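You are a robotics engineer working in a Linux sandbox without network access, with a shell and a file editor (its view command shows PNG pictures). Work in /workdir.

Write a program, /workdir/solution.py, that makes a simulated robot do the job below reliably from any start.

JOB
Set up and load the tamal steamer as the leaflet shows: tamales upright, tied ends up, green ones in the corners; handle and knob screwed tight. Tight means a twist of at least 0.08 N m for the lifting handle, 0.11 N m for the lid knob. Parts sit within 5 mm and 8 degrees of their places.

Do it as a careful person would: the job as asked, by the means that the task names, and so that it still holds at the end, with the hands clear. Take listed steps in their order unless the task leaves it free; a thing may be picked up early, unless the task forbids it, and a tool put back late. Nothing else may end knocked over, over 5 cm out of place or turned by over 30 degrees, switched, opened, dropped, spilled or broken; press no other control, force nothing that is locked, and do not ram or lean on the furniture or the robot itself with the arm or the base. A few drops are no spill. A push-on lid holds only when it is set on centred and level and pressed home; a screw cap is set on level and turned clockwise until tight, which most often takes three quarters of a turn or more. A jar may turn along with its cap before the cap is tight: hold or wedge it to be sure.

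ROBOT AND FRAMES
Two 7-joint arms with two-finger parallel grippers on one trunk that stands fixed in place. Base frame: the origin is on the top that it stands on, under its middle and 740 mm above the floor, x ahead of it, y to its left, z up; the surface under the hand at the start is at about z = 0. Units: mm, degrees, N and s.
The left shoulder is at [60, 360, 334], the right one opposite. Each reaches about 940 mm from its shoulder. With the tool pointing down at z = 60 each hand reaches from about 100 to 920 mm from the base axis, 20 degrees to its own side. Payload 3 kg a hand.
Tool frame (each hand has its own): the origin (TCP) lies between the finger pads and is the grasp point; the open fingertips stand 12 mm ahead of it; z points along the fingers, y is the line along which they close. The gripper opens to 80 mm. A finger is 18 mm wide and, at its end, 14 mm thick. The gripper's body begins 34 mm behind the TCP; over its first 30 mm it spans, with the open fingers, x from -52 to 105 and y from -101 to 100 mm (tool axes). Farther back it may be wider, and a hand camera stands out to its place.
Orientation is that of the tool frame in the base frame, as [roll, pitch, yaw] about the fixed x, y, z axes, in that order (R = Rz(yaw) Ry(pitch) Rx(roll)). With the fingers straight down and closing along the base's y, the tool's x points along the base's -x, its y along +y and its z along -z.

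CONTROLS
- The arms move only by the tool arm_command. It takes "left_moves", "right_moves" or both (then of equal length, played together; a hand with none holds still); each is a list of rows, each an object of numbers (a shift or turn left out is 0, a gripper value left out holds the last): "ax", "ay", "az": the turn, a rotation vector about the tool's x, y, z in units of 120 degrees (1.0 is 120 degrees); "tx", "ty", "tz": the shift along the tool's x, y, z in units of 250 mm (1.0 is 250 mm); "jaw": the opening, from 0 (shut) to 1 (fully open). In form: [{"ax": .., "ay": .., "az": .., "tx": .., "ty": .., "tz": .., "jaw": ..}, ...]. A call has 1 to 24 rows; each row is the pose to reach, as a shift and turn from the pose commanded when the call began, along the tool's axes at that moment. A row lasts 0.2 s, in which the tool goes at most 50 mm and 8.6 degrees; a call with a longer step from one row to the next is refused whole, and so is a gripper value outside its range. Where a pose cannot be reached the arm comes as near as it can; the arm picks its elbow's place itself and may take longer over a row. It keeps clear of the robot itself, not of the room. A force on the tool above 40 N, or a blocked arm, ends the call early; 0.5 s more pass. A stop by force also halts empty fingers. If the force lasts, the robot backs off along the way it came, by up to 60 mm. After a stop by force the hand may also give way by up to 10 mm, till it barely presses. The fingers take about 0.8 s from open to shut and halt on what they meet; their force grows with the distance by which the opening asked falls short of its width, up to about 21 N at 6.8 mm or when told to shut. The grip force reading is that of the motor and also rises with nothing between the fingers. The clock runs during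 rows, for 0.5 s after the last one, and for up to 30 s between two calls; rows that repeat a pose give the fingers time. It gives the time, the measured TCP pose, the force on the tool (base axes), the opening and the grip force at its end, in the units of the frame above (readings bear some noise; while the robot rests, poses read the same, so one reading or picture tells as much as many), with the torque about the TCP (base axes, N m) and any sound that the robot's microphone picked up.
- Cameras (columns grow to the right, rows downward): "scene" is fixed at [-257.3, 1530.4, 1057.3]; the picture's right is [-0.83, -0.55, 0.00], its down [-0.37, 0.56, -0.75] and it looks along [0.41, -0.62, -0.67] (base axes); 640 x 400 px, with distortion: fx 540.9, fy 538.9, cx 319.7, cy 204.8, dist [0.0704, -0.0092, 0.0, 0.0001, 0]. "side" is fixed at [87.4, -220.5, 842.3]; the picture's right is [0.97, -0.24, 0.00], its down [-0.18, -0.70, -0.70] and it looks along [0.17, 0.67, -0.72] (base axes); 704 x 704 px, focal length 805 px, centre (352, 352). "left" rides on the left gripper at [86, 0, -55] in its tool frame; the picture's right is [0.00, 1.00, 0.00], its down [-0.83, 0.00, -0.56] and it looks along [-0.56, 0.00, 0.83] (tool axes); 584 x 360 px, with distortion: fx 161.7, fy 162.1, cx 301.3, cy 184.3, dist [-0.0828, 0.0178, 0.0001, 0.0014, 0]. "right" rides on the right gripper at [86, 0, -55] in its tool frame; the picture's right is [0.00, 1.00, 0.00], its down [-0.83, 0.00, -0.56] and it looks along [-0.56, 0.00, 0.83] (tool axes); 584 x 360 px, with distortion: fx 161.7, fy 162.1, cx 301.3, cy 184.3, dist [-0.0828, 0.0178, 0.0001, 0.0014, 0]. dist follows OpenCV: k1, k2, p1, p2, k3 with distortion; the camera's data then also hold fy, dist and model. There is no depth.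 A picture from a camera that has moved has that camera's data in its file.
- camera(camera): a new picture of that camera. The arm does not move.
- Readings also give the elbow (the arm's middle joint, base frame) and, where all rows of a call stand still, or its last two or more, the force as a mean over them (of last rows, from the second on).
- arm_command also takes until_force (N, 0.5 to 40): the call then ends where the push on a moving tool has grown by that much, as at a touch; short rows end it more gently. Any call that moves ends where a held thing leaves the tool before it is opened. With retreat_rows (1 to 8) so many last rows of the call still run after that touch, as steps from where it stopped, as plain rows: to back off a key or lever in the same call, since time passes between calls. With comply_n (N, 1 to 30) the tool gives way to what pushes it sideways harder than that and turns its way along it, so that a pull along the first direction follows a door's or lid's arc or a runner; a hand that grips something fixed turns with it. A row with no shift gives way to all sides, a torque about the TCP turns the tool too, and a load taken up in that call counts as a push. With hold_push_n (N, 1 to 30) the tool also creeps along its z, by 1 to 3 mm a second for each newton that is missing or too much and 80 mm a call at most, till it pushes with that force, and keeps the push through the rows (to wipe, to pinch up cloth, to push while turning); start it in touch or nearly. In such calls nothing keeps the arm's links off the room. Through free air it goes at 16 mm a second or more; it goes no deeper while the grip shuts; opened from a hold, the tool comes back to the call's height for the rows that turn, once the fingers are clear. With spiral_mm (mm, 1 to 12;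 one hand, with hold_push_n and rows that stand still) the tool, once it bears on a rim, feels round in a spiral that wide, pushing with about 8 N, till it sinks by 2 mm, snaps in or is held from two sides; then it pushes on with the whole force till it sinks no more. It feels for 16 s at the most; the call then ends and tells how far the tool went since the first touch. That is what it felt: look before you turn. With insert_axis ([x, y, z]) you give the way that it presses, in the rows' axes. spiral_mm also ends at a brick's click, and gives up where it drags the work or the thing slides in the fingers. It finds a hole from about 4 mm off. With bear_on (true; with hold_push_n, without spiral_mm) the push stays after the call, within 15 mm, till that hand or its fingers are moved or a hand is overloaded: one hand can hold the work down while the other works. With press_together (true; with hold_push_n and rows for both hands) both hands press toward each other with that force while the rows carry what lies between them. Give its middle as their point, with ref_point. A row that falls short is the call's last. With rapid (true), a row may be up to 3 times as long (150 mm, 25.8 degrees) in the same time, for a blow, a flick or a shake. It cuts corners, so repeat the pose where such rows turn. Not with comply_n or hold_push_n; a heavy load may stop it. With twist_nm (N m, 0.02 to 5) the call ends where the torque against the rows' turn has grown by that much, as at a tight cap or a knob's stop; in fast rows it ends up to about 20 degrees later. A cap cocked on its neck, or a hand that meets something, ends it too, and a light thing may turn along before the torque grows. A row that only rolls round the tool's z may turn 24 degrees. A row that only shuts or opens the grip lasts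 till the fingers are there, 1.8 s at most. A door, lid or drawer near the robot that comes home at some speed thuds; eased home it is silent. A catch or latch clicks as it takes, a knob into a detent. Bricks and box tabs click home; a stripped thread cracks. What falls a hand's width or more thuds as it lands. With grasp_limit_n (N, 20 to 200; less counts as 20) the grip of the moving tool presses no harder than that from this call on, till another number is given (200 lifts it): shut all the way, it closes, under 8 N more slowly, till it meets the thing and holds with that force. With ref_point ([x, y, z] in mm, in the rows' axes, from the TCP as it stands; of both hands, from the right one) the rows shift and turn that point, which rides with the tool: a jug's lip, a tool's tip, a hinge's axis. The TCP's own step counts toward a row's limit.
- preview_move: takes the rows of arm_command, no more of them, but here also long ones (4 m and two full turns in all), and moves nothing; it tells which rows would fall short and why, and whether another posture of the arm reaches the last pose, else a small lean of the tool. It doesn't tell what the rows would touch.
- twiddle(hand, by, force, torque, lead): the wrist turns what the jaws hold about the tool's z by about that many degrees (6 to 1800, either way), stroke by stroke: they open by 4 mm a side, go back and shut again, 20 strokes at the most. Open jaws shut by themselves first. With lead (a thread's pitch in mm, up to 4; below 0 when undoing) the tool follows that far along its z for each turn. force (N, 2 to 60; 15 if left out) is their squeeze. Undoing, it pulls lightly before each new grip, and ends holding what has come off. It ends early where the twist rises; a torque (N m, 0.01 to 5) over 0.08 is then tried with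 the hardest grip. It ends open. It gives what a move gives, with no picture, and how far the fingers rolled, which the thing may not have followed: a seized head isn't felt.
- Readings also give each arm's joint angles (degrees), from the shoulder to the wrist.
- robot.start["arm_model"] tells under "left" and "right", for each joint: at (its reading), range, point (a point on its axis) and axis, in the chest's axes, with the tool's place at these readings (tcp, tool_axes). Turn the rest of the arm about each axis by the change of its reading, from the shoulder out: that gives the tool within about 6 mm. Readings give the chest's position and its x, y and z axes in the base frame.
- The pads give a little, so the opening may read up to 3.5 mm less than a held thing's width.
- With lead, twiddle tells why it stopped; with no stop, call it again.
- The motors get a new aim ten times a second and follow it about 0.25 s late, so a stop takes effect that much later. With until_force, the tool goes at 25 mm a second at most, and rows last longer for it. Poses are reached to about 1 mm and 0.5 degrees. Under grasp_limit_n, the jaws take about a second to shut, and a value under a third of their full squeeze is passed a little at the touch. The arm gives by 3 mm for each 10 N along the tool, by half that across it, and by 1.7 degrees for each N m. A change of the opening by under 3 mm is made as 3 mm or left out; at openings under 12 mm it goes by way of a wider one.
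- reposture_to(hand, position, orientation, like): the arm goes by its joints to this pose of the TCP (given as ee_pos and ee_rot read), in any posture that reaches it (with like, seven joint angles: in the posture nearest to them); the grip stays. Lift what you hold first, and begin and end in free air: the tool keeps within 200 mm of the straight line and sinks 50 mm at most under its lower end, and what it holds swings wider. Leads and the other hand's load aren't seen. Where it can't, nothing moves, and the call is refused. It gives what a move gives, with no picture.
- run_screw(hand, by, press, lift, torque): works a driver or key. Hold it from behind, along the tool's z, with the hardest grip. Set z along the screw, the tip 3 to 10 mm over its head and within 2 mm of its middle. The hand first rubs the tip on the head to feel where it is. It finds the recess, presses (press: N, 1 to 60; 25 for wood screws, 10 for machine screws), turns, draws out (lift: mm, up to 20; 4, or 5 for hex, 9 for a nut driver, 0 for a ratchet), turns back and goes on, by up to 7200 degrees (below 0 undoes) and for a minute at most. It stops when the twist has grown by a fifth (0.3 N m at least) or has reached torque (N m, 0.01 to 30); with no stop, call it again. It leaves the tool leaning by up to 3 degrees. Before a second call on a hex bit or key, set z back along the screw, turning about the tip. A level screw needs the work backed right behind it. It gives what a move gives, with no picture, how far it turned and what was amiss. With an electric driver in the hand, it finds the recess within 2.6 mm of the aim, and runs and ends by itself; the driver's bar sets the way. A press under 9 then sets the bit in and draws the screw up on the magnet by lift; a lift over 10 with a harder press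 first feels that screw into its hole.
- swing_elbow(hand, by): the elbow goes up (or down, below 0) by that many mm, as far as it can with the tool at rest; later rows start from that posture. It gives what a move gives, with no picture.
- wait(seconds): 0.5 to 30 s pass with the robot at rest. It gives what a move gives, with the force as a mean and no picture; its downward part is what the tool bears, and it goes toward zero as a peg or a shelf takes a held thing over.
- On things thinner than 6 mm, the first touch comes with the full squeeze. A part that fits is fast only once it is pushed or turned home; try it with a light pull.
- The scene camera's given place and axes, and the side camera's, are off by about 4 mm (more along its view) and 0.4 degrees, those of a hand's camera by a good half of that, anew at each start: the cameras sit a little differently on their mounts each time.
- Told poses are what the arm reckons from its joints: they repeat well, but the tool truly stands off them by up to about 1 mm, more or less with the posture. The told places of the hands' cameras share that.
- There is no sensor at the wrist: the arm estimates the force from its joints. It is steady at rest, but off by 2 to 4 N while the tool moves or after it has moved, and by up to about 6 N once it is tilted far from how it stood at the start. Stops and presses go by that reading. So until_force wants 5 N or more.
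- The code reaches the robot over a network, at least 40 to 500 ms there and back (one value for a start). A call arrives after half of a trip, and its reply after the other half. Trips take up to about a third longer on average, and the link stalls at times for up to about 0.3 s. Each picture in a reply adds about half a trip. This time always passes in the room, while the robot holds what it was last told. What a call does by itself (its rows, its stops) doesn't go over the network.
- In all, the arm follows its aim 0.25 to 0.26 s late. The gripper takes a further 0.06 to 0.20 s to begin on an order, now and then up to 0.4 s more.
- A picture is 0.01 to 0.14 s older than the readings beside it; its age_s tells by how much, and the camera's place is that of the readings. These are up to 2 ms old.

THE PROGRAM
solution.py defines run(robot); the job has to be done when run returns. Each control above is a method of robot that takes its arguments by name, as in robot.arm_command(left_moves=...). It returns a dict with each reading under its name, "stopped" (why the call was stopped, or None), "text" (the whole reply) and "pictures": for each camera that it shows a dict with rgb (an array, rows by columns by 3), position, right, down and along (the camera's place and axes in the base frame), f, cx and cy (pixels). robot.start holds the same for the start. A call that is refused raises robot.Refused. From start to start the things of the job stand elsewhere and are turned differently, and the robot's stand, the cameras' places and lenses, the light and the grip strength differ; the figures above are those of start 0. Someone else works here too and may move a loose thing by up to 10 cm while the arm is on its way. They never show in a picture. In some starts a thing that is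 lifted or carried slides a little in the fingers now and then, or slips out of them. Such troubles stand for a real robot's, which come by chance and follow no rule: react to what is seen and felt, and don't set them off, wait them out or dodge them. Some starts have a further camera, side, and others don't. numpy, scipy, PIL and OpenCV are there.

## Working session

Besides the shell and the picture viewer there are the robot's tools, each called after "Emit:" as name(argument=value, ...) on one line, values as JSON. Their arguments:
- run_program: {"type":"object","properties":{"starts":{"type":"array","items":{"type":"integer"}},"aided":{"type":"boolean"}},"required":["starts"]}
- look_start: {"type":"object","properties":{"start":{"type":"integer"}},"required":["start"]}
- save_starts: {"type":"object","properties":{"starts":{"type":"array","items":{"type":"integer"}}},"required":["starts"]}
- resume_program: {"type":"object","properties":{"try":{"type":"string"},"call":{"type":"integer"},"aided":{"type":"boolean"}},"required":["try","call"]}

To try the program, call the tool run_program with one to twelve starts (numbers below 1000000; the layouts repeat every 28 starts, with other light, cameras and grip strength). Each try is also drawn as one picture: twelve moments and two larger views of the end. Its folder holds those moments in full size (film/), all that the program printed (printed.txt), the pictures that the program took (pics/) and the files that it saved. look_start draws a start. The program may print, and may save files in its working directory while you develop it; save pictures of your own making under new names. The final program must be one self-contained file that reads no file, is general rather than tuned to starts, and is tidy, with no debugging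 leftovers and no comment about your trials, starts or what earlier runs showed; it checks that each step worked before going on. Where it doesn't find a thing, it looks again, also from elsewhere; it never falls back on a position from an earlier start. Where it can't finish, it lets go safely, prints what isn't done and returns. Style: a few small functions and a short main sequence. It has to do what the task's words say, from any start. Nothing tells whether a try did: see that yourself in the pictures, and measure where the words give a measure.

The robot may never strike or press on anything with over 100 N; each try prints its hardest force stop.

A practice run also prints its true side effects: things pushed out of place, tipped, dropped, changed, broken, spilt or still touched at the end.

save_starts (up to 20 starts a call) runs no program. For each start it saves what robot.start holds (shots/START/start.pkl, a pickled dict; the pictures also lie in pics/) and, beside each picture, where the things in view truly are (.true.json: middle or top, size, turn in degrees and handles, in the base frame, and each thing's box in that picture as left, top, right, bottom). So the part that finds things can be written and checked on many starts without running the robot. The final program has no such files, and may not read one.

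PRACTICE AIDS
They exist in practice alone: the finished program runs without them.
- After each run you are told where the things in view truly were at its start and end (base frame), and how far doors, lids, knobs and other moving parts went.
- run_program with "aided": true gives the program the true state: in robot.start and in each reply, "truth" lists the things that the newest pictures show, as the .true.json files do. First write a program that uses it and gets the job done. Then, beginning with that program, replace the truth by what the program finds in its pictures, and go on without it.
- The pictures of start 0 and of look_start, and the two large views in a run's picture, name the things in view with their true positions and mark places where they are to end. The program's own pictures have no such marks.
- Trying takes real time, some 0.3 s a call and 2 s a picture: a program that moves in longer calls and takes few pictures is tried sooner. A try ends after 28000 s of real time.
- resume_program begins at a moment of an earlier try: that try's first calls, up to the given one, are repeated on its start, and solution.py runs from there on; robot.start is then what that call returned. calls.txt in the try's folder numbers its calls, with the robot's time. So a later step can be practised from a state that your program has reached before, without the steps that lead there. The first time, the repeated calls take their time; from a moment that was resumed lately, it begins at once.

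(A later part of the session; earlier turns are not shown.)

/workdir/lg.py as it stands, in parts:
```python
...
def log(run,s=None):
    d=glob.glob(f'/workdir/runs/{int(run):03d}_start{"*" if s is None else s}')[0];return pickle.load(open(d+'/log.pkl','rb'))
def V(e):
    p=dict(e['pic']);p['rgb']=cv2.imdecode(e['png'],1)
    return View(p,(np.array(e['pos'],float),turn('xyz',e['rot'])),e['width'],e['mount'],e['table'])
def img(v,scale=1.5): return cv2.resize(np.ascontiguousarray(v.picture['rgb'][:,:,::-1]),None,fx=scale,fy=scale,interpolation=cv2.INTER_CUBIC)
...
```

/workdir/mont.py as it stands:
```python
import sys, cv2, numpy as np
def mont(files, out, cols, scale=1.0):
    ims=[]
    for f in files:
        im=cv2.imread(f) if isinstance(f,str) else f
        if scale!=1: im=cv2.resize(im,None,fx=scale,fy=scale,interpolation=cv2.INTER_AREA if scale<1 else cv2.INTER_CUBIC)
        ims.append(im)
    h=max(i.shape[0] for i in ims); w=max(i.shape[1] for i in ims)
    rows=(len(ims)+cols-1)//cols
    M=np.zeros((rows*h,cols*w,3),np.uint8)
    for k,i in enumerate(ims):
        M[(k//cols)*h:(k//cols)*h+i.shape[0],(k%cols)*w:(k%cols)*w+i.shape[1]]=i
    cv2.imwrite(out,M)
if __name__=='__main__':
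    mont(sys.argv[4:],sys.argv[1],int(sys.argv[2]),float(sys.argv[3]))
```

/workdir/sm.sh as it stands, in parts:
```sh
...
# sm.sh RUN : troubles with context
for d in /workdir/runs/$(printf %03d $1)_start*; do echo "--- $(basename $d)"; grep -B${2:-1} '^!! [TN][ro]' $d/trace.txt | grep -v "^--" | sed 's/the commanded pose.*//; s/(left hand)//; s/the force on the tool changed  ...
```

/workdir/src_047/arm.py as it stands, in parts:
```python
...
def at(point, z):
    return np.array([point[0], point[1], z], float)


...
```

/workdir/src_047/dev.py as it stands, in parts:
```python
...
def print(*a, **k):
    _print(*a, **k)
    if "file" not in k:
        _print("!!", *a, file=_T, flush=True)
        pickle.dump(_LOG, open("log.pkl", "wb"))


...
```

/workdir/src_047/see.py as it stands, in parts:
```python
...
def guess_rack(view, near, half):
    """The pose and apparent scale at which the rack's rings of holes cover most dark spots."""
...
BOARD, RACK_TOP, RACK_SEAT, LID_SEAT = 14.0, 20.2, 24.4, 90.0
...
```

Emit:
run_program(starts=[0,2,4,6,9,11,13,15,17,19,22,25], aided=true)

```text
start 0: the program ran to its end; ended at 253 s after 153 calls; force stops 0; side effects: none; picture: runs/049_start0/film.png
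truly, at the start (base frame, mm): tamal steamer pot middle [358.0, 552.0, 49.0], turned -101.0 degrees; steaming rack middle [178.0, 944.0, 25.0], turned -111.0 degrees; silver divider middle [340.0, 734.0, 33.0], turned 0.0 degrees; red divider middle [340.0, 802.0, 33.0], turned 0.0 degrees; silver divider middle [340.0, 700.0, 33.0], turned 0.0 degrees; red divider middle [340.0, 768.0, 33.0], turned 0.0 degrees; banana-leaf tamal middle [378.0, 365.0, 28.0], turned -93.0 degrees; banana-leaf tamal middle [379.0, 300.0, 28.0], turned -88.0 degrees; banana-leaf tamal middle [380.0, 227.0, 28.0], turned -91.0 degrees; banana-leaf tamal middle [380.0, 161.0, 28.0], turned -86.0 degrees; corn-husk tamal middle [243.0, 369.0, 28.0], turned -87.0 degrees; corn-husk tamal middle [244.0, 295.0, 28.0], turned -92.0 degrees; corn-husk tamal middle [245.0, 228.0, 28.0], turned -89.0 degrees; corn-husk tamal middle [245.0, 153.0, 28.0], turned -94.0 degrees; domed steamer lid middle [491.0, 951.0, 34.0], turned -107.0 degrees; lifting handle middle [195.0, 780.0, 39.0], turned -90.0 degrees
truly, at the end (base frame, mm): tamal steamer pot middle [358.0, 552.0, 49.0], turned -101.0 degrees; steaming rack middle [358.0, 553.0, 29.0], turned -110.0 degrees; silver divider middle [335.0, 556.0, 51.0], turned 79.0 degrees; red divider middle [338.0, 746.0, 25.0], turned -1.0 degrees; silver divider middle [382.0, 547.0, 51.0], turned 79.0 degrees; red divider middle [384.0, 710.0, 24.0], turned 11.0 degrees; banana-leaf tamal middle [378.0, 365.0, 28.0], turned -93.0 degrees; banana-leaf tamal middle [379.0, 300.0, 28.0], turned -88.0 degrees; banana-leaf tamal middle [380.0, 227.0, 28.0], turned -91.0 degrees; banana-leaf tamal middle [380.0, 161.0, 28.0], turned -86.0 degrees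; corn-husk tamal middle [243.0, 369.0, 28.0], turned -87.0 degrees; corn-husk tamal middle [244.0, 295.0, 28.0], turned -92.0 degrees; corn-husk tamal middle [245.0, 228.0, 28.0], turned -89.0 degrees; corn-husk tamal middle [245.0, 153.0, 28.0], turned -94.0 degrees; domed steamer lid middle [491.0, 951.0, 34.0], turned -107.0 degrees; lifting handle middle [358.0, 553.0, 84.0], turned 78.0 degrees
Trouble with the rack: it slipped out of the fingers.

start 2: the program ran to its end; ended at 229 s after 155 calls; force stops 0; side effects: none; picture: runs/049_start2/film.png
truly, at the start (base frame, mm): tamal steamer pot middle [303.0, 570.0, 49.0], turned -94.0 degrees; steaming rack middle [141.0, 923.0, 25.0], turned -125.0 degrees; silver divider middle [340.0, 734.0, 33.0], turned 0.0 degrees; red divider middle [340.0, 802.0, 33.0], turned 0.0 degrees; silver divider middle [340.0, 700.0, 33.0], turned 0.0 degrees; red divider middle [340.0, 768.0, 33.0], turned 0.0 degrees; banana-leaf tamal middle [368.0, 403.0, 28.0], turned -90.0 degrees; banana-leaf tamal middle [372.0, 337.0, 28.0], turned -85.0 degrees; banana-leaf tamal middle [375.0, 265.0, 28.0], turned -88.0 degrees; banana-leaf tamal middle [378.0, 199.0, 28.0], turned -83.0 degrees; corn-husk tamal middle [233.0, 401.0, 28.0], turned -84.0 degrees; corn-husk tamal middle [237.0, 327.0, 28.0], turned -89.0 degrees; corn-husk tamal middle [240.0, 260.0, 28.0], turned -86.0 degrees; corn-husk tamal middle [244.0, 185.0, 28.0], turned -91.0 degrees; domed steamer lid middle [530.0, 940.0, 34.0], turned -71.0 degrees; lifting handle middle [195.0, 780.0, 39.0], turned -90.0 degrees
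truly, at the end (base frame, mm): tamal steamer pot middle [303.0, 570.0, 49.0], turned -94.0 degrees; steaming rack middle [304.0, 570.0, 29.0], turned -125.0 degrees; silver divider middle [280.0, 570.0, 51.0], turned 87.0 degrees; red divider middle [397.0, 802.0, 33.0], turned 1.0 degrees; silver divider middle [327.0, 568.0, 51.0], turned 86.0 degrees; red divider middle [387.0, 658.0, 17.0], turned -55.0 degrees; banana-leaf tamal middle [368.0, 403.0, 28.0], turned -90.0 degrees; banana-leaf tamal middle [372.0, 337.0, 28.0], turned -85.0 degrees; banana-leaf tamal middle [375.0, 265.0, 28.0], turned -88.0 degrees; banana-leaf tamal middle [378.0, 199.0, 28.0], turned -83.0 degrees; corn-husk tamal middle [233.0, 401.0, 28.0], turned -84.0 degrees; corn-husk tamal middle [237.0, 327.0, 28.0], turned -89.0 degrees; corn-husk tamal middle [240.0, 260.0, 28.0], turned -86.0 degrees; corn-husk tamal middle [244.0, 185.0, 28.0], turned -91.0 degrees; domed steamer lid middle [530.0, 940.0, 34.0], turned -71.0 degrees; lifting handle middle [304.0, 570.0, 84.0], turned 86.0 degrees

start 4: the program ran to its end; ended at 471 s after 294 calls; force stops 1, the hardest at 40 N; side effects: none; picture: runs/049_start4/film.png
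truly, at the start (base frame, mm): tamal steamer pot middle [298.0, 534.0, 49.0], turned -88.0 degrees; steaming rack middle [258.0, 926.0, 25.0], turned -94.0 degrees; silver divider middle [340.0, 734.0, 33.0], turned 0.0 degrees; red divider middle [340.0, 802.0, 33.0], turned 0.0 degrees; silver divider middle [340.0, 700.0, 33.0], turned 0.0 degrees; red divider middle [340.0, 768.0, 33.0], turned 0.0 degrees; banana-leaf tamal middle [401.0, 339.0, 28.0], turned -104.0 degrees; banana-leaf tamal middle [389.0, 274.0, 28.0], turned -99.0 degrees; banana-leaf tamal middle [375.0, 203.0, 28.0], turned -102.0 degrees; banana-leaf tamal middle [362.0, 139.0, 28.0], turned -97.0 degrees; corn-husk tamal middle [270.0, 370.0, 28.0], turned -98.0 degrees; corn-husk tamal middle [255.0, 297.0, 28.0], turned -103.0 degrees; corn-husk tamal middle [243.0, 230.0, 28.0], turned -100.0 degrees; corn-husk tamal middle [228.0, 158.0, 28.0], turned -105.0 degrees; domed steamer lid middle [490.0, 932.0, 34.0], turned -100.0 degrees; lifting handle middle [195.0, 780.0, 39.0], turned -90.0 degrees
truly, at the end (base frame, mm): tamal steamer pot middle [297.0, 535.0, 49.0], turned -87.0 degrees; steaming rack middle [297.0, 530.0, 29.0], turned -97.0 degrees; silver divider middle [340.0, 704.0, 24.0], turned 3.0 degrees; red divider middle [340.0, 802.0, 33.0], turned 0.0 degrees; silver divider middle [311.0, 560.0, 65.0], turned -25.0 degrees; red divider middle [285.0, 563.0, 56.0], turned 18.0 degrees; banana-leaf tamal middle [401.0, 339.0, 28.0], turned -104.0 degrees; banana-leaf tamal middle [389.0, 274.0, 28.0], turned -99.0 degrees; banana-leaf tamal middle [375.0, 203.0, 28.0], turned -102.0 degrees; banana-leaf tamal middle [362.0, 139.0, 28.0], turned -97.0 degrees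; corn-husk tamal middle [270.0, 370.0, 28.0], turned -98.0 degrees; corn-husk tamal middle [255.0, 297.0, 28.0], turned -103.0 degrees; corn-husk tamal middle [243.0, 230.0, 28.0], turned -100.0 degrees; corn-husk tamal middle [228.0, 158.0, 28.0], turned -105.0 degrees; domed steamer lid middle [490.0, 932.0, 34.0], turned -100.0 degrees; lifting handle middle [297.0, 530.0, 84.0], turned 79.0 degrees
Trouble with a silver divider: it does not go into its place.
Trouble with a silver divider: the divider is not in its stand.
Trouble with a silver divider: the divider is not in its stand.
Trouble with a silver divider: the divider is not in its stand.
Trouble with a silver divider: the divider is not in its stand.
Trouble with a silver divider: the divider is not in its stand.

start 6: the program ran to its end; ended at 313 s after 159 calls; force stops 0; side effects: none; picture: runs/049_start6/film.png
truly, at the start (base frame, mm): tamal steamer pot middle [354.0, 587.0, 49.0], turned -90.0 degrees; steaming rack middle [268.0, 967.0, 25.0], turned -70.0 degrees; silver divider middle [340.0, 734.0, 33.0], turned 0.0 degrees; red divider middle [340.0, 802.0, 33.0], turned 0.0 degrees; silver divider middle [340.0, 700.0, 33.0], turned 0.0 degrees; red divider middle [340.0, 768.0, 33.0], turned 0.0 degrees; banana-leaf tamal middle [411.0, 335.0, 28.0], turned -115.0 degrees; banana-leaf tamal middle [386.0, 274.0, 28.0], turned -110.0 degrees; banana-leaf tamal middle [359.0, 207.0, 28.0], turned -113.0 degrees; banana-leaf tamal middle [334.0, 146.0, 28.0], turned -108.0 degrees; corn-husk tamal middle [288.0, 391.0, 28.0], turned -109.0 degrees; corn-husk tamal middle [260.0, 322.0, 28.0], turned -114.0 degrees; corn-husk tamal middle [234.0, 259.0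, 28.0], turned -111.0 degrees; corn-husk tamal middle [206.0, 191.0, 28.0], turned -116.0 degrees; domed steamer lid middle [490.0, 952.0, 34.0], turned -97.0 degrees; lifting handle middle [195.0, 780.0, 39.0], turned -90.0 degrees
truly, at the end (base frame, mm): tamal steamer pot middle [354.0, 586.0, 49.0], turned -90.0 degrees; steaming rack middle [356.0, 586.0, 29.0], turned -71.0 degrees; silver divider middle [295.0, 692.0, 24.0], turned 25.0 degrees; red divider middle [346.0, 644.0, 100.0], turned 0.0 degrees; silver divider middle [378.0, 587.0, 51.0], turned -90.0 degrees; red divider middle [354.0, 564.0, 51.0], turned 0.0 degrees; banana-leaf tamal middle [411.0, 335.0, 28.0], turned -115.0 degrees; banana-leaf tamal middle [386.0, 274.0, 28.0], turned -110.0 degrees; banana-leaf tamal middle [359.0, 207.0, 28.0], turned -113.0 degrees; banana-leaf tamal middle [334.0, 146.0, 28.0], turned -108.0 degrees; corn-husk tamal middle [288.0, 391.0, 28.0], turned -109.0 degrees; corn-husk tamal middle [260.0, 322.0, 28.0], turned -114.0 degrees; corn-husk tamal middle [234.0, 259.0, 28.0], turned -111.0 degrees; corn-husk tamal middle [206.0, 191.0, 28.0], turned -116.0 degrees; domed steamer lid middle [490.0, 952.0, 34.0], turned -97.0 degrees; lifting handle middle [356.0, 586.0, 84.0], turned 82.0 degrees

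start 9: the program ran to its end; ended at 355 s after 243 calls; force stops 0; side effects: none; picture: runs/049_start9/film.png
truly, at the start (base frame, mm): tamal steamer pot middle [369.0, 575.0, 49.0], turned -92.0 degrees; steaming rack middle [238.0, 915.0, 25.0], turned -103.0 degrees; silver divider middle [340.0, 734.0, 33.0], turned 0.0 degrees; red divider middle [340.0, 802.0, 33.0], turned 0.0 degrees; silver divider middle [340.0, 700.0, 33.0], turned 0.0 degrees; red divider middle [340.0, 768.0, 33.0], turned 0.0 degrees; banana-leaf tamal middle [361.0, 372.0, 28.0], turned -103.0 degrees; banana-leaf tamal middle [350.0, 307.0, 28.0], turned -98.0 degrees; banana-leaf tamal middle [338.0, 236.0, 28.0], turned -101.0 degrees; banana-leaf tamal middle [327.0, 171.0, 28.0], turned -96.0 degrees; corn-husk tamal middle [229.0, 400.0, 28.0], turned -97.0 degrees; corn-husk tamal middle [216.0, 326.0, 28.0], turned -102.0 degrees; corn-husk tamal middle [205.0, 260.0, 28.0], turned -99.0 degrees; corn-husk tamal middle [193.0, 187.0, 28.0], turned -104.0 degrees; domed steamer lid middle [473.0, 976.0, 34.0], turned -92.0 degrees; lifting handle middle [195.0, 780.0, 39.0], turned -90.0 degrees
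truly, at the end (base frame, mm): tamal steamer pot middle [369.0, 575.0, 49.0], turned -92.0 degrees; steaming rack middle [369.0, 575.0, 29.0], turned -103.0 degrees; silver divider middle [335.0, 680.0, 36.0], turned 24.0 degrees; red divider middle [340.0, 802.0, 33.0], turned 0.0 degrees; silver divider middle [392.0, 576.0, 51.0], turned -92.0 degrees; red divider middle [356.0, 627.0, 100.0], turned -1.0 degrees; banana-leaf tamal middle [361.0, 372.0, 28.0], turned -103.0 degrees; banana-leaf tamal middle [350.0, 307.0, 28.0], turned -98.0 degrees; banana-leaf tamal middle [338.0, 236.0, 28.0], turned -101.0 degrees; banana-leaf tamal middle [327.0, 171.0, 28.0], turned -96.0 degrees; corn-husk tamal middle [229.0, 400.0, 28.0], turned -97.0 degrees; corn-husk tamal middle [216.0, 326.0, 28.0], turned -102.0 degrees; corn-husk tamal middle [205.0, 260.0, 28.0], turned -99.0 degrees; corn-husk tamal middle [193.0, 187.0, 28.0], turned -104.0 degrees; domed steamer lid middle [473.0, 976.0, 34.0], turned -92.0 degrees; lifting handle middle [180.0, 765.0, 38.0], turned -82.0 degrees
Trouble with the lifting handle: it slipped out of the fingers.
Trouble with the lifting handle: it was lost from sight.
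Trouble with the lifting handle: it was lost from sight.
Trouble with the lifting handle: it was lost from sight.
Trouble with the lifting handle: it was lost from sight.
Trouble with the lifting handle: it was lost from sight.
Trouble with a silver divider: it slipped out of the fingers.

start 11: the program crashed; ended at 246 s after 178 calls; force stops 0; side effects: none; picture: runs/049_start11/film.png
truly, at the start (base frame, mm): tamal steamer pot middle [351.0, 567.0, 49.0], turned -87.0 degrees; steaming rack middle [228.0, 933.0, 25.0], turned -109.0 degrees; silver divider middle [340.0, 734.0, 33.0], turned 0.0 degrees; red divider middle [340.0, 802.0, 33.0], turned 0.0 degrees; silver divider middle [340.0, 700.0, 33.0], turned 0.0 degrees; red divider middle [340.0, 768.0, 33.0], turned 0.0 degrees; banana-leaf tamal middle [404.0, 348.0, 28.0], turned -90.0 degrees; banana-leaf tamal middle [408.0, 282.0, 28.0], turned -85.0 degrees; banana-leaf tamal middle [412.0, 209.0, 28.0], turned -88.0 degrees; banana-leaf tamal middle [416.0, 144.0, 28.0], turned -83.0 degrees; corn-husk tamal middle [269.0, 345.0, 28.0], turned -84.0 degrees; corn-husk tamal middle [273.0, 271.0, 28.0], turned -89.0 degrees; corn-husk tamal middle [277.0, 204.0, 28.0], turned -86.0 degrees; corn-husk tamal middle [281.0, 129.0, 28.0], turned -91.0 degrees; domed steamer lid middle [572.0, 861.0, 34.0], turned -91.0 degrees; lifting handle middle [195.0, 780.0, 39.0], turned -90.0 degrees
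truly, at the end (base frame, mm): tamal steamer pot middle [351.0, 567.0, 49.0], turned -87.0 degrees; steaming rack middle [354.0, 562.0, 29.0], turned -109.0 degrees; silver divider middle [340.0, 734.0, 33.0], turned 0.0 degrees; red divider middle [340.0, 802.0, 33.0], turned 0.0 degrees; silver divider middle [340.0, 700.0, 33.0], turned 0.0 degrees; red divider middle [340.0, 768.0, 33.0], turned 0.0 degrees; banana-leaf tamal middle [404.0, 348.0, 28.0], turned -90.0 degrees; banana-leaf tamal middle [408.0, 282.0, 28.0], turned -85.0 degrees; banana-leaf tamal middle [412.0, 209.0, 28.0], turned -88.0 degrees; banana-leaf tamal middle [416.0, 144.0, 28.0], turned -83.0 degrees; corn-husk tamal middle [269.0, 345.0, 28.0], turned -84.0 degrees; corn-husk tamal middle [273.0, 271.0, 28.0], turned -89.0 degrees; corn-husk tamal middle [277.0, 204.0, 28.0], turned -86.0 degrees; corn-husk tamal middle [281.0, 129.0, 28.0], turned -91.0 degrees; domed steamer lid middle [572.0, 861.0, 34.0], turned -91.0 degrees; lifting handle middle [282.0, 581.0, 34.0], turned 31.0 degrees
Trouble with the lifting handle: it slipped out of the fingers.
Trouble with the lifting handle: it was lost from sight.
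Trouble with the lifting handle: it was lost from sight.
Trouble with the lifting handle: the arm fell short of a pose.
Trouble after the lifting handle: the arm fell short of a pose.
Trouble with the lifting handle: the arm fell short of a pose.
Trouble after the lifting handle: the arm fell short of a pose.
Trouble with a silver divider: the arm fell short of a pose.
Trouble after a silver divider: the arm fell short of a pose.
Trouble with a silver divider: the arm fell short of a pose.
Trouble after a silver divider: the arm fell short of a pose.
Trouble with a silver divider: the arm fell short of a pose.
Trouble after a silver divider: the arm fell short of a pose.
Trouble with a silver divider: the arm fell short of a pose.
Trouble after a silver divider: the arm fell short of a pose.
Trouble with a silver divider: the arm fell short of a pose.
Trouble after a silver divider: the arm fell short of a pose.
Trouble with a silver divider: the arm fell short of a pose.
Trouble after a silver divider: the arm fell short of a pose.
Traceback (most recent call last):
  File "solution.py", line 1124, in run
    _run(robot)
    ~~~~^^^^^^^
  File "solution.py", line 1155, in _run
    g = (site.pot[:3] + site.stand[:3]) / 2
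                        ~~~~~~~~~~^^^^
TypeError: 'NoneType' object is not subscriptable

start 13: the program ran to its end; ended at 257 s after 155 calls; force stops 0; side effects: none; picture: runs/049_start13/film.png
truly, at the start (base frame, mm): tamal steamer pot middle [299.0, 569.0, 49.0], turned -91.0 degrees; steaming rack middle [129.0, 919.0, 25.0], turned -81.0 degrees; silver divider middle [340.0, 734.0, 33.0], turned 0.0 degrees; red divider middle [340.0, 802.0, 33.0], turned 0.0 degrees; silver divider middle [340.0, 700.0, 33.0], turned 0.0 degrees; red divider middle [340.0, 768.0, 33.0], turned 0.0 degrees; banana-leaf tamal middle [367.0, 365.0, 28.0], turned -102.0 degrees; banana-leaf tamal middle [357.0, 300.0, 28.0], turned -97.0 degrees; banana-leaf tamal middle [346.0, 228.0, 28.0], turned -100.0 degrees; banana-leaf tamal middle [336.0, 163.0, 28.0], turned -95.0 degrees; corn-husk tamal middle [235.0, 391.0, 28.0], turned -96.0 degrees; corn-husk tamal middle [223.0, 317.0, 28.0], turned -101.0 degrees; corn-husk tamal middle [213.0, 251.0, 28.0], turned -98.0 degrees; corn-husk tamal middle [201.0, 177.0, 28.0], turned -103.0 degrees; domed steamer lid middle [561.0, 933.0, 34.0], turned -64.0 degrees; lifting handle middle [195.0, 780.0, 39.0], turned -90.0 degrees
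truly, at the end (base frame, mm): tamal steamer pot middle [299.0, 569.0, 49.0], turned -91.0 degrees; steaming rack middle [299.0, 572.0, 29.0], turned -80.0 degrees; silver divider middle [275.0, 572.0, 51.0], turned 89.0 degrees; red divider middle [322.0, 699.0, 24.0], turned -30.0 degrees; silver divider middle [323.0, 569.0, 51.0], turned 89.0 degrees; red divider middle [303.0, 594.0, 78.0], turned -3.0 degrees; banana-leaf tamal middle [367.0, 365.0, 28.0], turned -102.0 degrees; banana-leaf tamal middle [357.0, 300.0, 28.0], turned -97.0 degrees; banana-leaf tamal middle [346.0, 228.0, 28.0], turned -100.0 degrees; banana-leaf tamal middle [336.0, 163.0, 28.0], turned -95.0 degrees; corn-husk tamal middle [235.0, 391.0, 28.0], turned -96.0 degrees; corn-husk tamal middle [223.0, 317.0, 28.0], turned -101.0 degrees; corn-husk tamal middle [213.0, 251.0, 28.0], turned -98.0 degrees; corn-husk tamal middle [201.0, 177.0, 28.0], turned -103.0 degrees; domed steamer lid middle [561.0, 933.0, 34.0], turned -64.0 degrees; lifting handle middle [299.0, 572.0, 84.0], turned 86.0 degrees

start 15: the program ran to its end; ended at 303 s after 164 calls; force stops 0; side effects: none; picture: runs/049_start15/film.png
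truly, at the start (base frame, mm): tamal steamer pot middle [352.0, 545.0, 49.0], turned -96.0 degrees; steaming rack middle [122.0, 912.0, 25.0], turned -63.0 degrees; silver divider middle [340.0, 734.0, 33.0], turned 0.0 degrees; red divider middle [340.0, 802.0, 33.0], turned 0.0 degrees; silver divider middle [340.0, 700.0, 33.0], turned 0.0 degrees; red divider middle [340.0, 768.0, 33.0], turned 0.0 degrees; banana-leaf tamal middle [354.0, 353.0, 28.0], turned -101.0 degrees; banana-leaf tamal middle [345.0, 288.0, 28.0], turned -96.0 degrees; banana-leaf tamal middle [335.0, 216.0, 28.0], turned -99.0 degrees; banana-leaf tamal middle [326.0, 151.0, 28.0], turned -94.0 degrees; corn-husk tamal middle [221.0, 376.0, 28.0], turned -95.0 degrees; corn-husk tamal middle [211.0, 303.0, 28.0], turned -100.0 degrees; corn-husk tamal middle [201.0, 236.0, 28.0], turned -97.0 degrees; corn-husk tamal middle [191.0, 162.0, 28.0], turned -102.0 degrees; domed steamer lid middle [454.0, 950.0, 34.0], turned -83.0 degrees; lifting handle middle [195.0, 780.0, 39.0], turned -90.0 degrees
truly, at the end (base frame, mm): tamal steamer pot middle [352.0, 545.0, 49.0], turned -96.0 degrees; steaming rack middle [352.0, 549.0, 29.0], turned -64.0 degrees; silver divider middle [329.0, 549.0, 51.0], turned 84.0 degrees; red divider middle [371.0, 663.0, 17.0], turned -11.0 degrees; silver divider middle [376.0, 544.0, 51.0], turned 84.0 degrees; red divider middle [400.0, 660.0, 13.0], turned -5.0 degrees; banana-leaf tamal middle [354.0, 353.0, 28.0], turned -101.0 degrees; banana-leaf tamal middle [345.0, 288.0, 28.0], turned -96.0 degrees; banana-leaf tamal middle [335.0, 216.0, 28.0], turned -99.0 degrees; banana-leaf tamal middle [326.0, 151.0, 28.0], turned -94.0 degrees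; corn-husk tamal middle [221.0, 376.0, 28.0], turned -95.0 degrees; corn-husk tamal middle [211.0, 303.0, 28.0], turned -100.0 degrees; corn-husk tamal middle [201.0, 236.0, 28.0], turned -97.0 degrees; corn-husk tamal middle [191.0, 162.0, 28.0], turned -102.0 degrees; domed steamer lid middle [454.0, 950.0, 34.0], turned -83.0 degrees; lifting handle middle [352.0, 549.0, 84.0], turned 78.0 degrees

start 17: the program ran to its end; ended at 255 s after 145 calls; force stops 0; side effects: none; picture: runs/049_start17/film.png
truly, at the start (base frame, mm): tamal steamer pot middle [338.0, 531.0, 49.0], turned -94.0 degrees; steaming rack middle [228.0, 933.0, 25.0], turned -108.0 degrees; silver divider middle [340.0, 734.0, 33.0], turned 0.0 degrees; red divider middle [340.0, 802.0, 33.0], turned 0.0 degrees; silver divider middle [340.0, 700.0, 33.0], turned 0.0 degrees; red divider middle [340.0, 768.0, 33.0], turned 0.0 degrees; banana-leaf tamal middle [406.0, 342.0, 28.0], turned -98.0 degrees; banana-leaf tamal middle [400.0, 277.0, 28.0], turned -93.0 degrees; banana-leaf tamal middle [394.0, 205.0, 28.0], turned -96.0 degrees; banana-leaf tamal middle [389.0, 139.0, 28.0], turned -91.0 degrees; corn-husk tamal middle [272.0, 359.0, 28.0], turned -92.0 degrees; corn-husk tamal middle [266.0, 285.0, 28.0], turned -97.0 degrees; corn-husk tamal middle [260.0, 218.0, 28.0], turned -94.0 degrees; corn-husk tamal middle [254.0, 144.0, 28.0], turned -99.0 degrees; domed steamer lid middle [473.0, 950.0, 34.0], turned -80.0 degrees; lifting handle middle [195.0, 780.0, 39.0], turned -90.0 degrees
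truly, at the end (base frame, mm): tamal steamer pot middle [338.0, 531.0, 49.0], turned -94.0 degrees; steaming rack middle [342.0, 530.0, 29.0], turned -112.0 degrees; silver divider middle [313.0, 545.0, 64.0], turned 56.0 degrees; red divider middle [340.0, 802.0, 33.0], turned 0.0 degrees; silver divider middle [362.0, 529.0, 51.0], turned 86.0 degrees; red divider middle [377.0, 651.0, 5.0], turned -5.0 degrees; banana-leaf tamal middle [406.0, 342.0, 28.0], turned -98.0 degrees; banana-leaf tamal middle [400.0, 277.0, 28.0], turned -93.0 degrees; banana-leaf tamal middle [394.0, 205.0, 28.0], turned -96.0 degrees; banana-leaf tamal middle [389.0, 139.0, 28.0], turned -91.0 degrees; corn-husk tamal middle [272.0, 359.0, 28.0], turned -92.0 degrees; corn-husk tamal middle [266.0, 285.0, 28.0], turned -97.0 degrees; corn-husk tamal middle [260.0, 218.0, 28.0], turned -94.0 degrees; corn-husk tamal middle [254.0, 144.0, 28.0], turned -99.0 degrees; domed steamer lid middle [473.0, 950.0, 34.0], turned -80.0 degrees; lifting handle middle [342.0, 530.0, 84.0], turned 76.0 degrees

start 19: the program ran to its end; ended at 259 s after 154 calls; force stops 0; side effects: none; picture: runs/049_start19/film.png
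truly, at the start (base frame, mm): tamal steamer pot middle [298.0, 583.0, 49.0], turned -85.0 degrees; steaming rack middle [265.0, 979.0, 25.0], turned -94.0 degrees; silver divider middle [340.0, 784.0, 33.0], turned 0.0 degrees; red divider middle [340.0, 852.0, 33.0], turned 0.0 degrees; silver divider middle [340.0, 750.0, 33.0], turned 0.0 degrees; red divider middle [340.0, 818.0, 33.0], turned 0.0 degrees; banana-leaf tamal middle [400.0, 381.0, 28.0], turned -97.0 degrees; banana-leaf tamal middle [396.0, 315.0, 28.0], turned -92.0 degrees; banana-leaf tamal middle [391.0, 243.0, 28.0], turned -95.0 degrees; banana-leaf tamal middle [387.0, 177.0, 28.0], turned -90.0 degrees; corn-husk tamal middle [265.0, 395.0, 28.0], turned -91.0 degrees; corn-husk tamal middle [261.0, 320.0, 28.0], turned -96.0 degrees; corn-husk tamal middle [257.0, 253.0, 28.0], turned -93.0 degrees; corn-husk tamal middle [252.0, 179.0, 28.0], turned -98.0 degrees; domed steamer lid middle [478.0, 1006.0, 34.0], turned -101.0 degrees; lifting handle middle [195.0, 830.0, 39.0], turned -90.0 degrees
truly, at the end (base frame, mm): tamal steamer pot middle [298.0, 583.0, 49.0], turned -85.0 degrees; steaming rack middle [298.0, 583.0, 29.0], turned -93.0 degrees; silver divider middle [315.0, 704.0, 2.0], turned -2.0 degrees; red divider middle [339.0, 767.0, 24.0], turned 0.0 degrees; silver divider middle [320.0, 585.0, 51.0], turned 95.0 degrees; red divider middle [299.0, 560.0, 51.0], turned 5.0 degrees; banana-leaf tamal middle [400.0, 381.0, 28.0], turned -97.0 degrees; banana-leaf tamal middle [396.0, 315.0, 28.0], turned -92.0 degrees; banana-leaf tamal middle [391.0, 243.0, 28.0], turned -95.0 degrees; banana-leaf tamal middle [387.0, 177.0, 28.0], turned -90.0 degrees; corn-husk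 tamal middle [265.0, 395.0, 28.0], turned -91.0 degrees; corn-husk tamal middle [261.0, 320.0, 28.0], turned -96.0 degrees; corn-husk tamal middle [257.0, 253.0, 28.0], turned -93.0 degrees; corn-husk tamal middle [252.0, 179.0, 28.0], turned -98.0 degrees; domed steamer lid middle [478.0, 1006.0, 34.0], turned -101.0 degrees; lifting handle middle [298.0, 583.0, 84.0], turned 88.0 degrees

start 22: the program ran to its end; ended at 227 s after 141 calls; force stops 0; side effects: none; picture: runs/049_start22/film.png
truly, at the start (base frame, mm): tamal steamer pot middle [286.0, 547.0, 49.0], turned -91.0 degrees; steaming rack middle [195.0, 912.0, 25.0], turned -90.0 degrees; silver divider middle [340.0, 734.0, 33.0], turned 0.0 degrees; red divider middle [340.0, 802.0, 33.0], turned 0.0 degrees; silver divider middle [340.0, 700.0, 33.0], turned 0.0 degrees; red divider middle [340.0, 768.0, 33.0], turned 0.0 degrees; banana-leaf tamal middle [370.0, 386.0, 28.0], turned -92.0 degrees; banana-leaf tamal middle [371.0, 320.0, 28.0], turned -87.0 degrees; banana-leaf tamal middle [372.0, 248.0, 28.0], turned -90.0 degrees; banana-leaf tamal middle [373.0, 182.0, 28.0], turned -85.0 degrees; corn-husk tamal middle [235.0, 389.0, 28.0], turned -86.0 degrees; corn-husk tamal middle [236.0, 315.0, 28.0], turned -91.0 degrees; corn-husk tamal middle [237.0, 248.0, 28.0], turned -88.0 degrees; corn-husk tamal middle [238.0, 173.0, 28.0], turned -93.0 degrees; domed steamer lid middle [453.0, 963.0, 34.0], turned -84.0 degrees; lifting handle middle [195.0, 780.0, 39.0], turned -90.0 degrees
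truly, at the end (base frame, mm): tamal steamer pot middle [286.0, 546.0, 49.0], turned -91.0 degrees; steaming rack middle [285.0, 547.0, 29.0], turned -84.0 degrees; silver divider middle [263.0, 549.0, 51.0], turned 89.0 degrees; red divider middle [340.0, 802.0, 33.0], turned 0.0 degrees; silver divider middle [297.0, 664.0, 14.0], turned 0.0 degrees; red divider middle [302.0, 653.0, 40.0], turned -7.0 degrees; banana-leaf tamal middle [370.0, 386.0, 28.0], turned -92.0 degrees; banana-leaf tamal middle [371.0, 320.0, 28.0], turned -87.0 degrees; banana-leaf tamal middle [372.0, 248.0, 28.0], turned -90.0 degrees; banana-leaf tamal middle [373.0, 182.0, 28.0], turned -85.0 degrees; corn-husk tamal middle [235.0, 389.0, 28.0], turned -86.0 degrees; corn-husk tamal middle [236.0, 315.0, 28.0], turned -91.0 degrees; corn-husk tamal middle [237.0, 248.0, 28.0], turned -88.0 degrees; corn-husk tamal middle [238.0, 173.0, 28.0], turned -93.0 degrees; domed steamer lid middle [453.0, 963.0, 34.0], turned -84.0 degrees; lifting handle middle [285.0, 547.0, 84.0], turned 144.0 degrees

start 25: the program crashed; ended at 374 s after 163 calls; force stops 0; side effects: ts rod is still touched; picture: runs/049_start25/film.png
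truly, at the start (base frame, mm): tamal steamer pot middle [299.0, 566.0, 49.0], turned -94.0 degrees; steaming rack middle [246.0, 970.0, 25.0], turned -81.0 degrees; silver divider middle [340.0, 734.0, 33.0], turned 0.0 degrees; red divider middle [340.0, 802.0, 33.0], turned 0.0 degrees; silver divider middle [340.0, 700.0, 33.0], turned 0.0 degrees; red divider middle [340.0, 768.0, 33.0], turned 0.0 degrees; banana-leaf tamal middle [360.0, 344.0, 28.0], turned -103.0 degrees; banana-leaf tamal middle [350.0, 280.0, 28.0], turned -98.0 degrees; banana-leaf tamal middle [337.0, 208.0, 28.0], turned -101.0 degrees; banana-leaf tamal middle [326.0, 143.0, 28.0], turned -96.0 degrees; corn-husk tamal middle [228.0, 372.0, 28.0], turned -97.0 degrees; corn-husk tamal middle [216.0, 299.0, 28.0], turned -102.0 degrees; corn-husk tamal middle [205.0, 232.0, 28.0], turned -99.0 degrees; corn-husk tamal middle [192.0, 159.0, 28.0], turned -104.0 degrees; domed steamer lid middle [513.0, 956.0, 34.0], turned -76.0 degrees; lifting handle middle [195.0, 780.0, 39.0], turned -90.0 degrees
truly, at the end (base frame, mm): tamal steamer pot middle [299.0, 566.0, 49.0], turned -94.0 degrees; steaming rack middle [246.0, 970.0, 25.0], turned -81.0 degrees; silver divider middle [340.0, 734.0, 33.0], turned 0.0 degrees; red divider middle [340.0, 802.0, 33.0], turned 0.0 degrees; silver divider middle [340.0, 700.0, 33.0], turned 0.0 degrees; red divider middle [340.0, 768.0, 33.0], turned 0.0 degrees; banana-leaf tamal middle [360.0, 344.0, 28.0], turned -103.0 degrees; banana-leaf tamal middle [350.0, 280.0, 28.0], turned -98.0 degrees; banana-leaf tamal middle [337.0, 208.0, 28.0], turned -101.0 degrees; banana-leaf tamal middle [326.0, 143.0, 28.0], turned -96.0 degrees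; corn-husk tamal middle [228.0, 372.0, 28.0], turned -97.0 degrees; corn-husk tamal middle [216.0, 299.0, 28.0], turned -102.0 degrees; corn-husk tamal middle [205.0, 232.0, 28.0], turned -99.0 degrees; corn-husk tamal middle [192.0, 159.0, 28.0], turned -104.0 degrees; domed steamer lid middle [513.0, 956.0, 34.0], turned -76.0 degrees; lifting handle middle [195.0, 780.0, 39.0], turned -90.0 degrees
Trouble with finding the pot: it is nowhere to be seen.
Trouble with finding the pot: the arm fell short of a pose.
Trouble with finding the pot: the arm fell short of a pose.
Trouble with finding the pot: the arm fell short of a pose.
Trouble with finding the pot: the arm fell short of a pose.
Trouble with finding the pot: the arm fell short of a pose.
Trouble with the rack: the arm fell short of a pose.
Trouble with the rack: the arm fell short of a pose.
Trouble with the rack: the arm fell short of a pose.
Trouble with the rack: the arm fell short of a pose.
Trouble with the rack: the arm fell short of a pose.
Trouble with the rack: the arm fell short of a pose.
Traceback (most recent call last):
  File "solution.py", line 1124, in run
    _run(robot)
    ~~~~^^^^^^^
  File "solution.py", line 1136, in _run
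    attempt(arm, site, *d)
    ~~~~~~~^^^^^^^^^^^^^^^
  File "solution.py", line 1109, in attempt
    return _attempt(arm, site, name, act, check)
  File "solution.py", line 1043, in attempt
    act(arm, site)
    ~~~^^^^^^^^^^^
  File "solution.py", line 752, in start_handle
    seat(arm, at(site.rack, 109), bearing(site.rack) + 90, 18, 7, AROUND, step=2)
                 ^^^^^^^^^
AttributeError: 'types.SimpleNamespace' object has no attribute 'rack'
```

```bash
cd /workdir && sed 's/the commanded pose.*//' runs/049_start25/trace.txt | cut -c1-230 | sed -n '14,62p'; echo; grep -n "fell short" -B4 runs/049_start11/trace.txt | cut -c1-260 | head -30
```

```text
30 l travel<look_down n9 460.4,879.9,306.4 y0 l34 F -0.5,-2.6,0.8 T -0.19 w 79.9 0.1 q -70,46,44,64,-48,110,-33
   look 5
!! Trouble with finding the pot: it is nowhere to be seen.
32 l jaws<release n1 460.5,879.6,305.7 y0 l34 F -0.7,-2.3,0.5 T -0.16 w 79.9 0.2 q -71,46,44,65,-48,109,-33
36 l travel<look_down n12 330.7,759.4,306.4 y-90 l34 F -1.8,-0.3,0.0 T -0.26 w 79.9 0.0 q -91,-23,38,152,-19,19,-126
   look 6
42 l travel<look_down n14 521.1,260.9,267.6 y-0 l34 F -0.2,-0.9,0.3 T -0.15 w 79.9 0.1 q -103,-42,99,109,34,102,-18
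   look 7
47 l travel<look_down n12 330.2,679.4,246.7 y0 l34 F 1.3,-1.8,0.7 T -0.16 w 79.9 0.1 q -132,-33,87,132,7,73,-56
   look 8
51 l travel<look_down n11 369.8,279.5,286.4 y0 l34 F 0.5,-0.8,-1.4 T -0.15 w 79.9 0.1 q -70,-54,70,136,35,106,-29
   look 9
55 l travel<look_down n8 470.7,561.0,306.4 y0 l34 F -0.7,-1.0,0.1 T -0.07 w 79.9 0.1 q -126,-39,92,113,16,95,-46
   look 10
59 l travel<look_down n9 463.9,779.6,305.2 y-0 l34 F 0.8,-1.1,0.0 T -0.16 w 79.9 0.0 q -164,-65,92,88,33,100,-73
!! Trouble with finding the pot: the arm fell short of a pose.
60 l jaws<release n1 463.9,780.1,305.5 y-0 l34 F 0.7,-1.2,0.2 T -0.18 w 79.9 0.1 q -164,-65,92,88,32,100,-73
64 l travel<look_down n12 330.1,759.6,306.7 y-90 l34 F -0.3,-0.2,0.1 T -0.21 w 79.9 0.0 q -115,-39,67,152,34,22,-164
   look 11
69 l travel<look_down n14 521.6,261.0,266.0 y0 l34 F 0.2,0.1,0.7 T -0.03 w 79.9 0.0 q -103,-72,83,105,52,121,-35
   look 12
74 l travel<look_down n12 331.1,679.4,246.3 y-0 l34 F -0.4,-2.5,-0.7 T -0.16 w 79.9 0.1 q -136,-70,84,130,36,86,-82
   look 13
79 l travel<look_down n11 371.4,280.4,286.2 y0 l34 F -0.5,0.1,0.1 T 0.01 w 79.9 0.1 q -82,-81,70,133,46,123,-47
   look 14
84 l travel<look_down n8 471.4,558.9,305.9 y0 l34 F 0.5,-1.6,1.1 T -0.05 w 79.9 0.0 q -128,-69,81,111,36,107,-65
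   look 15
89 l travel<close_in n13 189.7,569.1,210.5 y-90 l-0 F 0.9,0.1,1.2 T -0.13 w 79.9 0.0 q -111,-88,66,174,65,90,-196
91 l travel<close_in n3 189.6,572.0,187.2 y-90 l-0 F 0.5,-0.3,1.5 T -0.13 w 79.9 0.1 q -116,-98,75,174,76,100,-200
!! Trouble with finding the pot: the arm fell short of a pose.
92 l jaws<release n1 189.7,572.0,187.2 y-90 l-0 F 0.4,-0.3,1.5 T -0.12 w 79.9 0.0 q -116,-98,75,174,76,100,-200
93 l recover n2 189.7,571.6,235.1 y-90 l-0 F 1.2,-0.3,-1.9 T -0.21 w 79.9 0.0 q -117,-93,62,171,62,97,-199
96 l travel<look_down n7 330.1,759.1,306.6 y-90 l34 F -2.1,0.0,-0.2 T -0.39 w 79.9 0.1 q -131,-79,76,146,78,56,-189
   look 16
101 l travel<look_down n14 520.6,260.8,265.6 y0 l34 F -0.8,0.4,0.6 T -0.01 w 79.9 0.0 q -104,-79,80,105,56,125,-38
   look 17
106 l travel<look_down n12 331.1,679.0,245.8 y0 l34 F -0.2,-1.0,0.4 T -0.2 w 79.9 0.0 q -137,-78,82,129,42,90,-86
   look 18
111 l travel<look_down n11 370.3,280.3,285.7 y0 l34 F 0.7,-1.3,0.2 T -0.12 w 79.9 0.1 q -81,-81,70,134,45,123,-47
   look 19
116 l travel<look_down n8 470.2,559.3,306.0 y0 l34 F 0.3,-1.0,0.7 T -0.13 w 79.9 0.1 q -128,-68,81,111,36,106,-65
   look 20
120 l travel<look_down n9 463.0,781.4,306.4 y0 l34 F 0.5,-1.5,1.6 T -0.2 w 79.9 0.0 q -164,-66,92,87,33,100,-74
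!! Trouble with finding the pot: the arm fell short of a pose.
121 l jaws<release n1 463.3,780.9,306.5 y0 l34 F 0.6,-1.7,1.6 T -0.22 w 79.9 0.0 q -164,-66,92,88,33,100,-74
124 l travel<look_down n13 330.4,758.1,307.6 y-90 l34 F -1.3,0.1,-0.6 T -0.22 w 79.9 0.1 q -114,-39,67,152,33,22,-163
   look 21
130 l travel<look_down n14 521.3,260.8,264.3 y0 l34 F 0.0,-0.4,1.4 T -0.11 w 79.9 0.0 q -103,-73,83,105,52,121,-35
   look 22

190-   look 37
191-   # close None
192-222 l travel<close_in n2 265.7,199.9,210.3 y90 l0 F 0.2,-0.9,-1.5 T -0.11 w 50.0 0.0 q -17,-83,66,172,65,87,80
193-223 l travel<close_in n2 257.0,222.2,210.7 y90 l-0 F 2.0,-1.1,-0.8 T -0.07 w 50.0 0.0 q -22,-99,68,174,69,101,74
194:!! Trouble with the lifting handle: the arm fell short of a pose.
195-224 l jaws<release n1 257.0,222.3,210.5 y90 l-0 F 1.9,-1.0,-0.7 T -0.05 w 60.0 0.0 q -22,-99,68,174,69,101,74
196-225 l recover n1 256.9,222.8,234.5 y90 l-0 F 0.9,-1.1,-2.1 T -0.08 w 60.0 0.1 q -22,-96,62,172,63,100,75
197-226 l travel<look_down n11 263.9,250.1,233.3 y90 l2 F 1.1,-1.7,-0.8 T 0.0 w 80.0 0.1 q -30,-99,61,174,64,103,66
198:!! Trouble after the lifting handle: the arm fell short of a pose.
199-227 l travel<look_down n24 266.6,260.0,235.8 y87 l3 F 1.0,-1.0,0.6 T -0.03 w 80.0 0.0 q -33,-99,60,174,63,104,60
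200:!! Trouble with the lifting handle: the arm fell short of a pose.
201-228 l jaws<release n1 266.6,259.8,235.8 y87 l3 F 0.9,-1.0,0.5 T -0.03 w 80.0 0.0 q -32,-99,60,174,63,104,60
202-229 l travel<look_down n9 270.6,268.8,236.0 y86 l4 F 1.4,-0.7,0.4 T -0.15 w 80.0 0.0 q -36,-99,60,174,63,104,57
203:!! Trouble after the lifting handle: the arm fell short of a pose.
204-== a silver divider {'silver': True, 'side': -1}
205-230 l travel<look_down n24 272.5,279.9,238.6 y82 l4 F 0.7,-0.4,0.2 T -0.02 w 80.0 0.0 q -39,-99,58,174,63,105,50
206:!! Trouble with a silver divider: the arm fell short of a pose.
207-230 l jaws<release n1 272.5,279.9,238.5 y82 l4 F 0.5,-0.3,-0.1 T -0.04 w 80.0 0.1 q -39,-99,58,174,63,105,50
208-231 l travel<look_down n9 272.5,280.0,238.5 y82 l4 F 0.6,-0.4,0.4 T -0.03 w 80.0 0.1 q -39,-99,58,174,63,105,50
209:!! Trouble after a silver divider: the arm fell short of a pose.
210-232 l travel<look_down n24 272.5,280.0,238.5 y82 l4 F 0.4,-0.5,0.1 T -0.04 w 80.0 0.1 q -39,-99,58,174,63,105,50
211:!! Trouble with a silver divider: the arm fell short of a pose.
212-233 l jaws<release n1 272.5,280.0,238.5 y82 l4 F 0.5,-0.4,0.2 T -0.03 w 80.0 0.1 q -39,-99,58,174,63,105,50
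213-234 l travel<look_down n9 272.5,280.0,238.5 y82 l4 F 0.4,-0.4,0.4 T -0.03 w 80.0 0.0 q -39,-99,58,174,63,105,50
214:!! Trouble after a silver divider: the arm fell short of a pose.
215-234 l travel<look_down n24 272.5,280.0,238.5 y82 l4 F 0.6,-0.4,0.4 T -0.03 w 80.0 0.1 q -39,-99,58,174,63,105,50
216:!! Trouble with a silver divider: the arm fell short of a pose.
217-235 l jaws<release n1 272.5,280.0,238.5 y82 l4 F 0.6,-0.6,0.1 T -0.02 w 80.0 0.1 q -39,-99,58,174,63,105,50
218-236 l travel<look_down n9 272.5,280.0,238.5 y82 l4 F 0.6,-0.5,0.3 T -0.03 w 80.0 0.0 q -39,-99,58,174,63,105,50
219:!! Trouble after a silver divider: the arm fell short of a pose.
```

```bash
cd /workdir && sed 's/the commanded pose.*//' runs/049_start25/trace.txt | cut -c1-230 | sed -n '1,14p'; python3 -c "
from lg import *
L=log(49,25)
print(L[0]['pic'].keys())
v=V(L[0]);print(guess_rack(v,at((330,800),RACK_TOP),330))
mont([img(V(L[k]),1.2) for k in (0,5)]+[img(V(log(49,9)[k]),1.2) for k in (12,13)],'v/a.png',2)
for e in log(49,9)[9:14]: print(e['tag'],e['step'],[t for t in e['truth'] if 'handle' in t['name']])
"; grep -n "slipped" -B3 runs/049_start{9,11}/trace.txt | cut -c1-200
```

```text
1 r travel<_run n3 531.9,14.5,380.9 y-0 l-0 F 0.6,0.8,0.3 T -0.04 w 79.9 0.0 q 34,8,5,102,-1,71,39
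4 r travel<_run n10 419.9,-359.6,379.3 y0 l-0 F 0.4,1.3,-0.4 T -0.05 w 79.9 0.1 q 17,-37,-14,145,-9,71,8
== finding the pot {}
8 l travel<look_down n13 330.5,759.5,305.7 y-90 l34 F -2.8,0.0,-0.2 T -0.35 w 79.9 0.0 q -73,-19,19,151,-36,23,-114
   look 0
13 l travel<look_down n14 520.2,259.7,266.2 y0 l34 F -0.9,-0.8,1.1 T -0.15 w 79.9 0.1 q -49,25,65,111,-11,92,24
   look 1
18 l travel<look_down n12 329.7,680.8,245.5 y0 l34 F 0.9,-3.1,-0.3 T -0.31 w 79.9 0.1 q -88,0,47,131,-22,77,-30
   look 2
22 l travel<look_down n11 369.6,280.3,285.9 y-0 l34 F 0.5,0.0,0.6 T -0.16 w 79.9 0.0 q -57,-34,62,139,25,96,-15
   look 3
26 l travel<look_down n8 471.1,559.9,306.4 y-0 l34 F -0.1,-1.2,1.0 T -0.13 w 79.9 0.0 q -84,14,67,113,-20,96,-10
   look 4
30 l travel<look_down n9 460.4,879.9,306.4 y0 l34 F -0.5,-2.6,0.8 T -0.19 w 79.9 0.1 q -70,46,44,64,-48,110,-33
dict_keys(['position', 'right', 'down', 'along', 'f', 'cx', 'cy', 'fy', 'dist', 'model', 'age_s'])
(array([246. , 972. ,  20.2,  99. ]), np.float64(1.0))
look_down the rack [{'name': 'lifting handle', 'centre': [195.0, 780.0, 39.0], 'size': [24.0, 23.0, 74.0], 'yaw': -90.0, 'tilt': 0, 'foot_top_z': [2.0, 76.0]}]
close_in the rack [{'name': 'lifting handle', 'centre': [195.0, 780.0, 39.0], 'size': [24.0, 23.0, 74.0], 'yaw': -90.0, 'tilt': 0, 'foot_top_z': [2.0, 76.0]}]
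look_down the rack [{'name': 'lifting handle', 'centre': [195.0, 780.0, 39.0], 'size': [24.0, 23.0, 74.0], 'yaw': -90.0, 'tilt': 0, 'foot_top_z': [2.0, 76.0]}]
look_down the lifting handle [{'name': 'lifting handle', 'centre': [195.0, 780.0, 39.0], 'size': [24.0, 23.0, 74.0], 'yaw': -90.0, 'tilt': 0, 'foot_top_z': [2.0, 76.0]}]
close_in the lifting handle [{'name': 'lifting handle', 'centre': [195.0, 780.0, 39.0], 'size': [24.0, 23.0, 74.0], 'yaw': -90.0, 'tilt': 0, 'foot_top_z': [2.0, 76.0]}]
runs/049_start9/trace.txt-63-86 l lower<reach_round n5 194.9,780.1,67.8 y90 l-0 F 0.6,-0.4,1.5 T 0.19 w 42.9 0.0 q -39,18,-29,147,26,19,-1
runs/049_start9/trace.txt-64-87 l jaws<take n1 194.9,780.1,68.0 y90 l-0 F 1.8,-0.5,1.8 T 0.16 w 23.0 28.1 q -39,18,-29,147,26,19,-1
runs/049_start9/trace.txt-65-88 l travel<seat n4 194.6,779.9,189.4 y90 l0 F 0.7,0.5,1.3 T 0.07 w 0.0 18.6 q -30,-6,-43,148,-6,37,22 stopped in row 4 (left hand): the held thing left the tool; the comm
runs/049_start9/trace.txt:66:!! Trouble with the lifting handle: it slipped out of the fingers.
--
runs/049_start9/trace.txt-218-248 l lower<reach_round n5 281.1,699.4,65.7 y1 l-0 F 1.1,1.0,1.2 T 0.29 w 12.5 0.1 q -23,14,-28,153,26,16,-74
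runs/049_start9/trace.txt-219-249 l jaws<take n1 281.2,699.2,65.8 y1 l-0 F 1.1,0.2,1.3 T 0.17 w 2.6 28.2 q -23,14,-28,153,26,16,-75
runs/049_start9/trace.txt-220-250 l travel<seat n4 280.5,698.5,158.8 y1 l-0 F 0.8,0.0,0.9 T -0.07 w 0.0 21.3 q -16,-7,-42,155,-10,31,-49 stopped in row 3 (left hand): the held thing left the tool; the
runs/049_start9/trace.txt:221:!! Trouble with a silver divider: it slipped out of the fingers.
--
runs/049_start11/trace.txt-71-89 l lower<reach_round n5 195.7,780.4,67.5 y90 l0 F 1.7,0.5,-1.3 T 0.12 w 43.0 0.2 q -39,18,-29,147,26,19,-1
runs/049_start11/trace.txt-72-90 l jaws<take n1 195.8,780.4,68.1 y90 l-0 F 1.9,0.2,-1.0 T 0.03 w 23.4 26.1 q -39,18,-29,147,26,20,-1
runs/049_start11/trace.txt-73-92 l travel<seat n4 196.0,780.4,171.0 y90 l-0 F 0.9,-0.1,-0.2 T -0.21 w 0.0 19.5 q -29,-2,-43,148,-3,34,20 stopped in row 3 (left hand): the held thing left the tool; the
runs/049_start11/trace.txt:74:!! Trouble with the lifting handle: it slipped out of the fingers.
```

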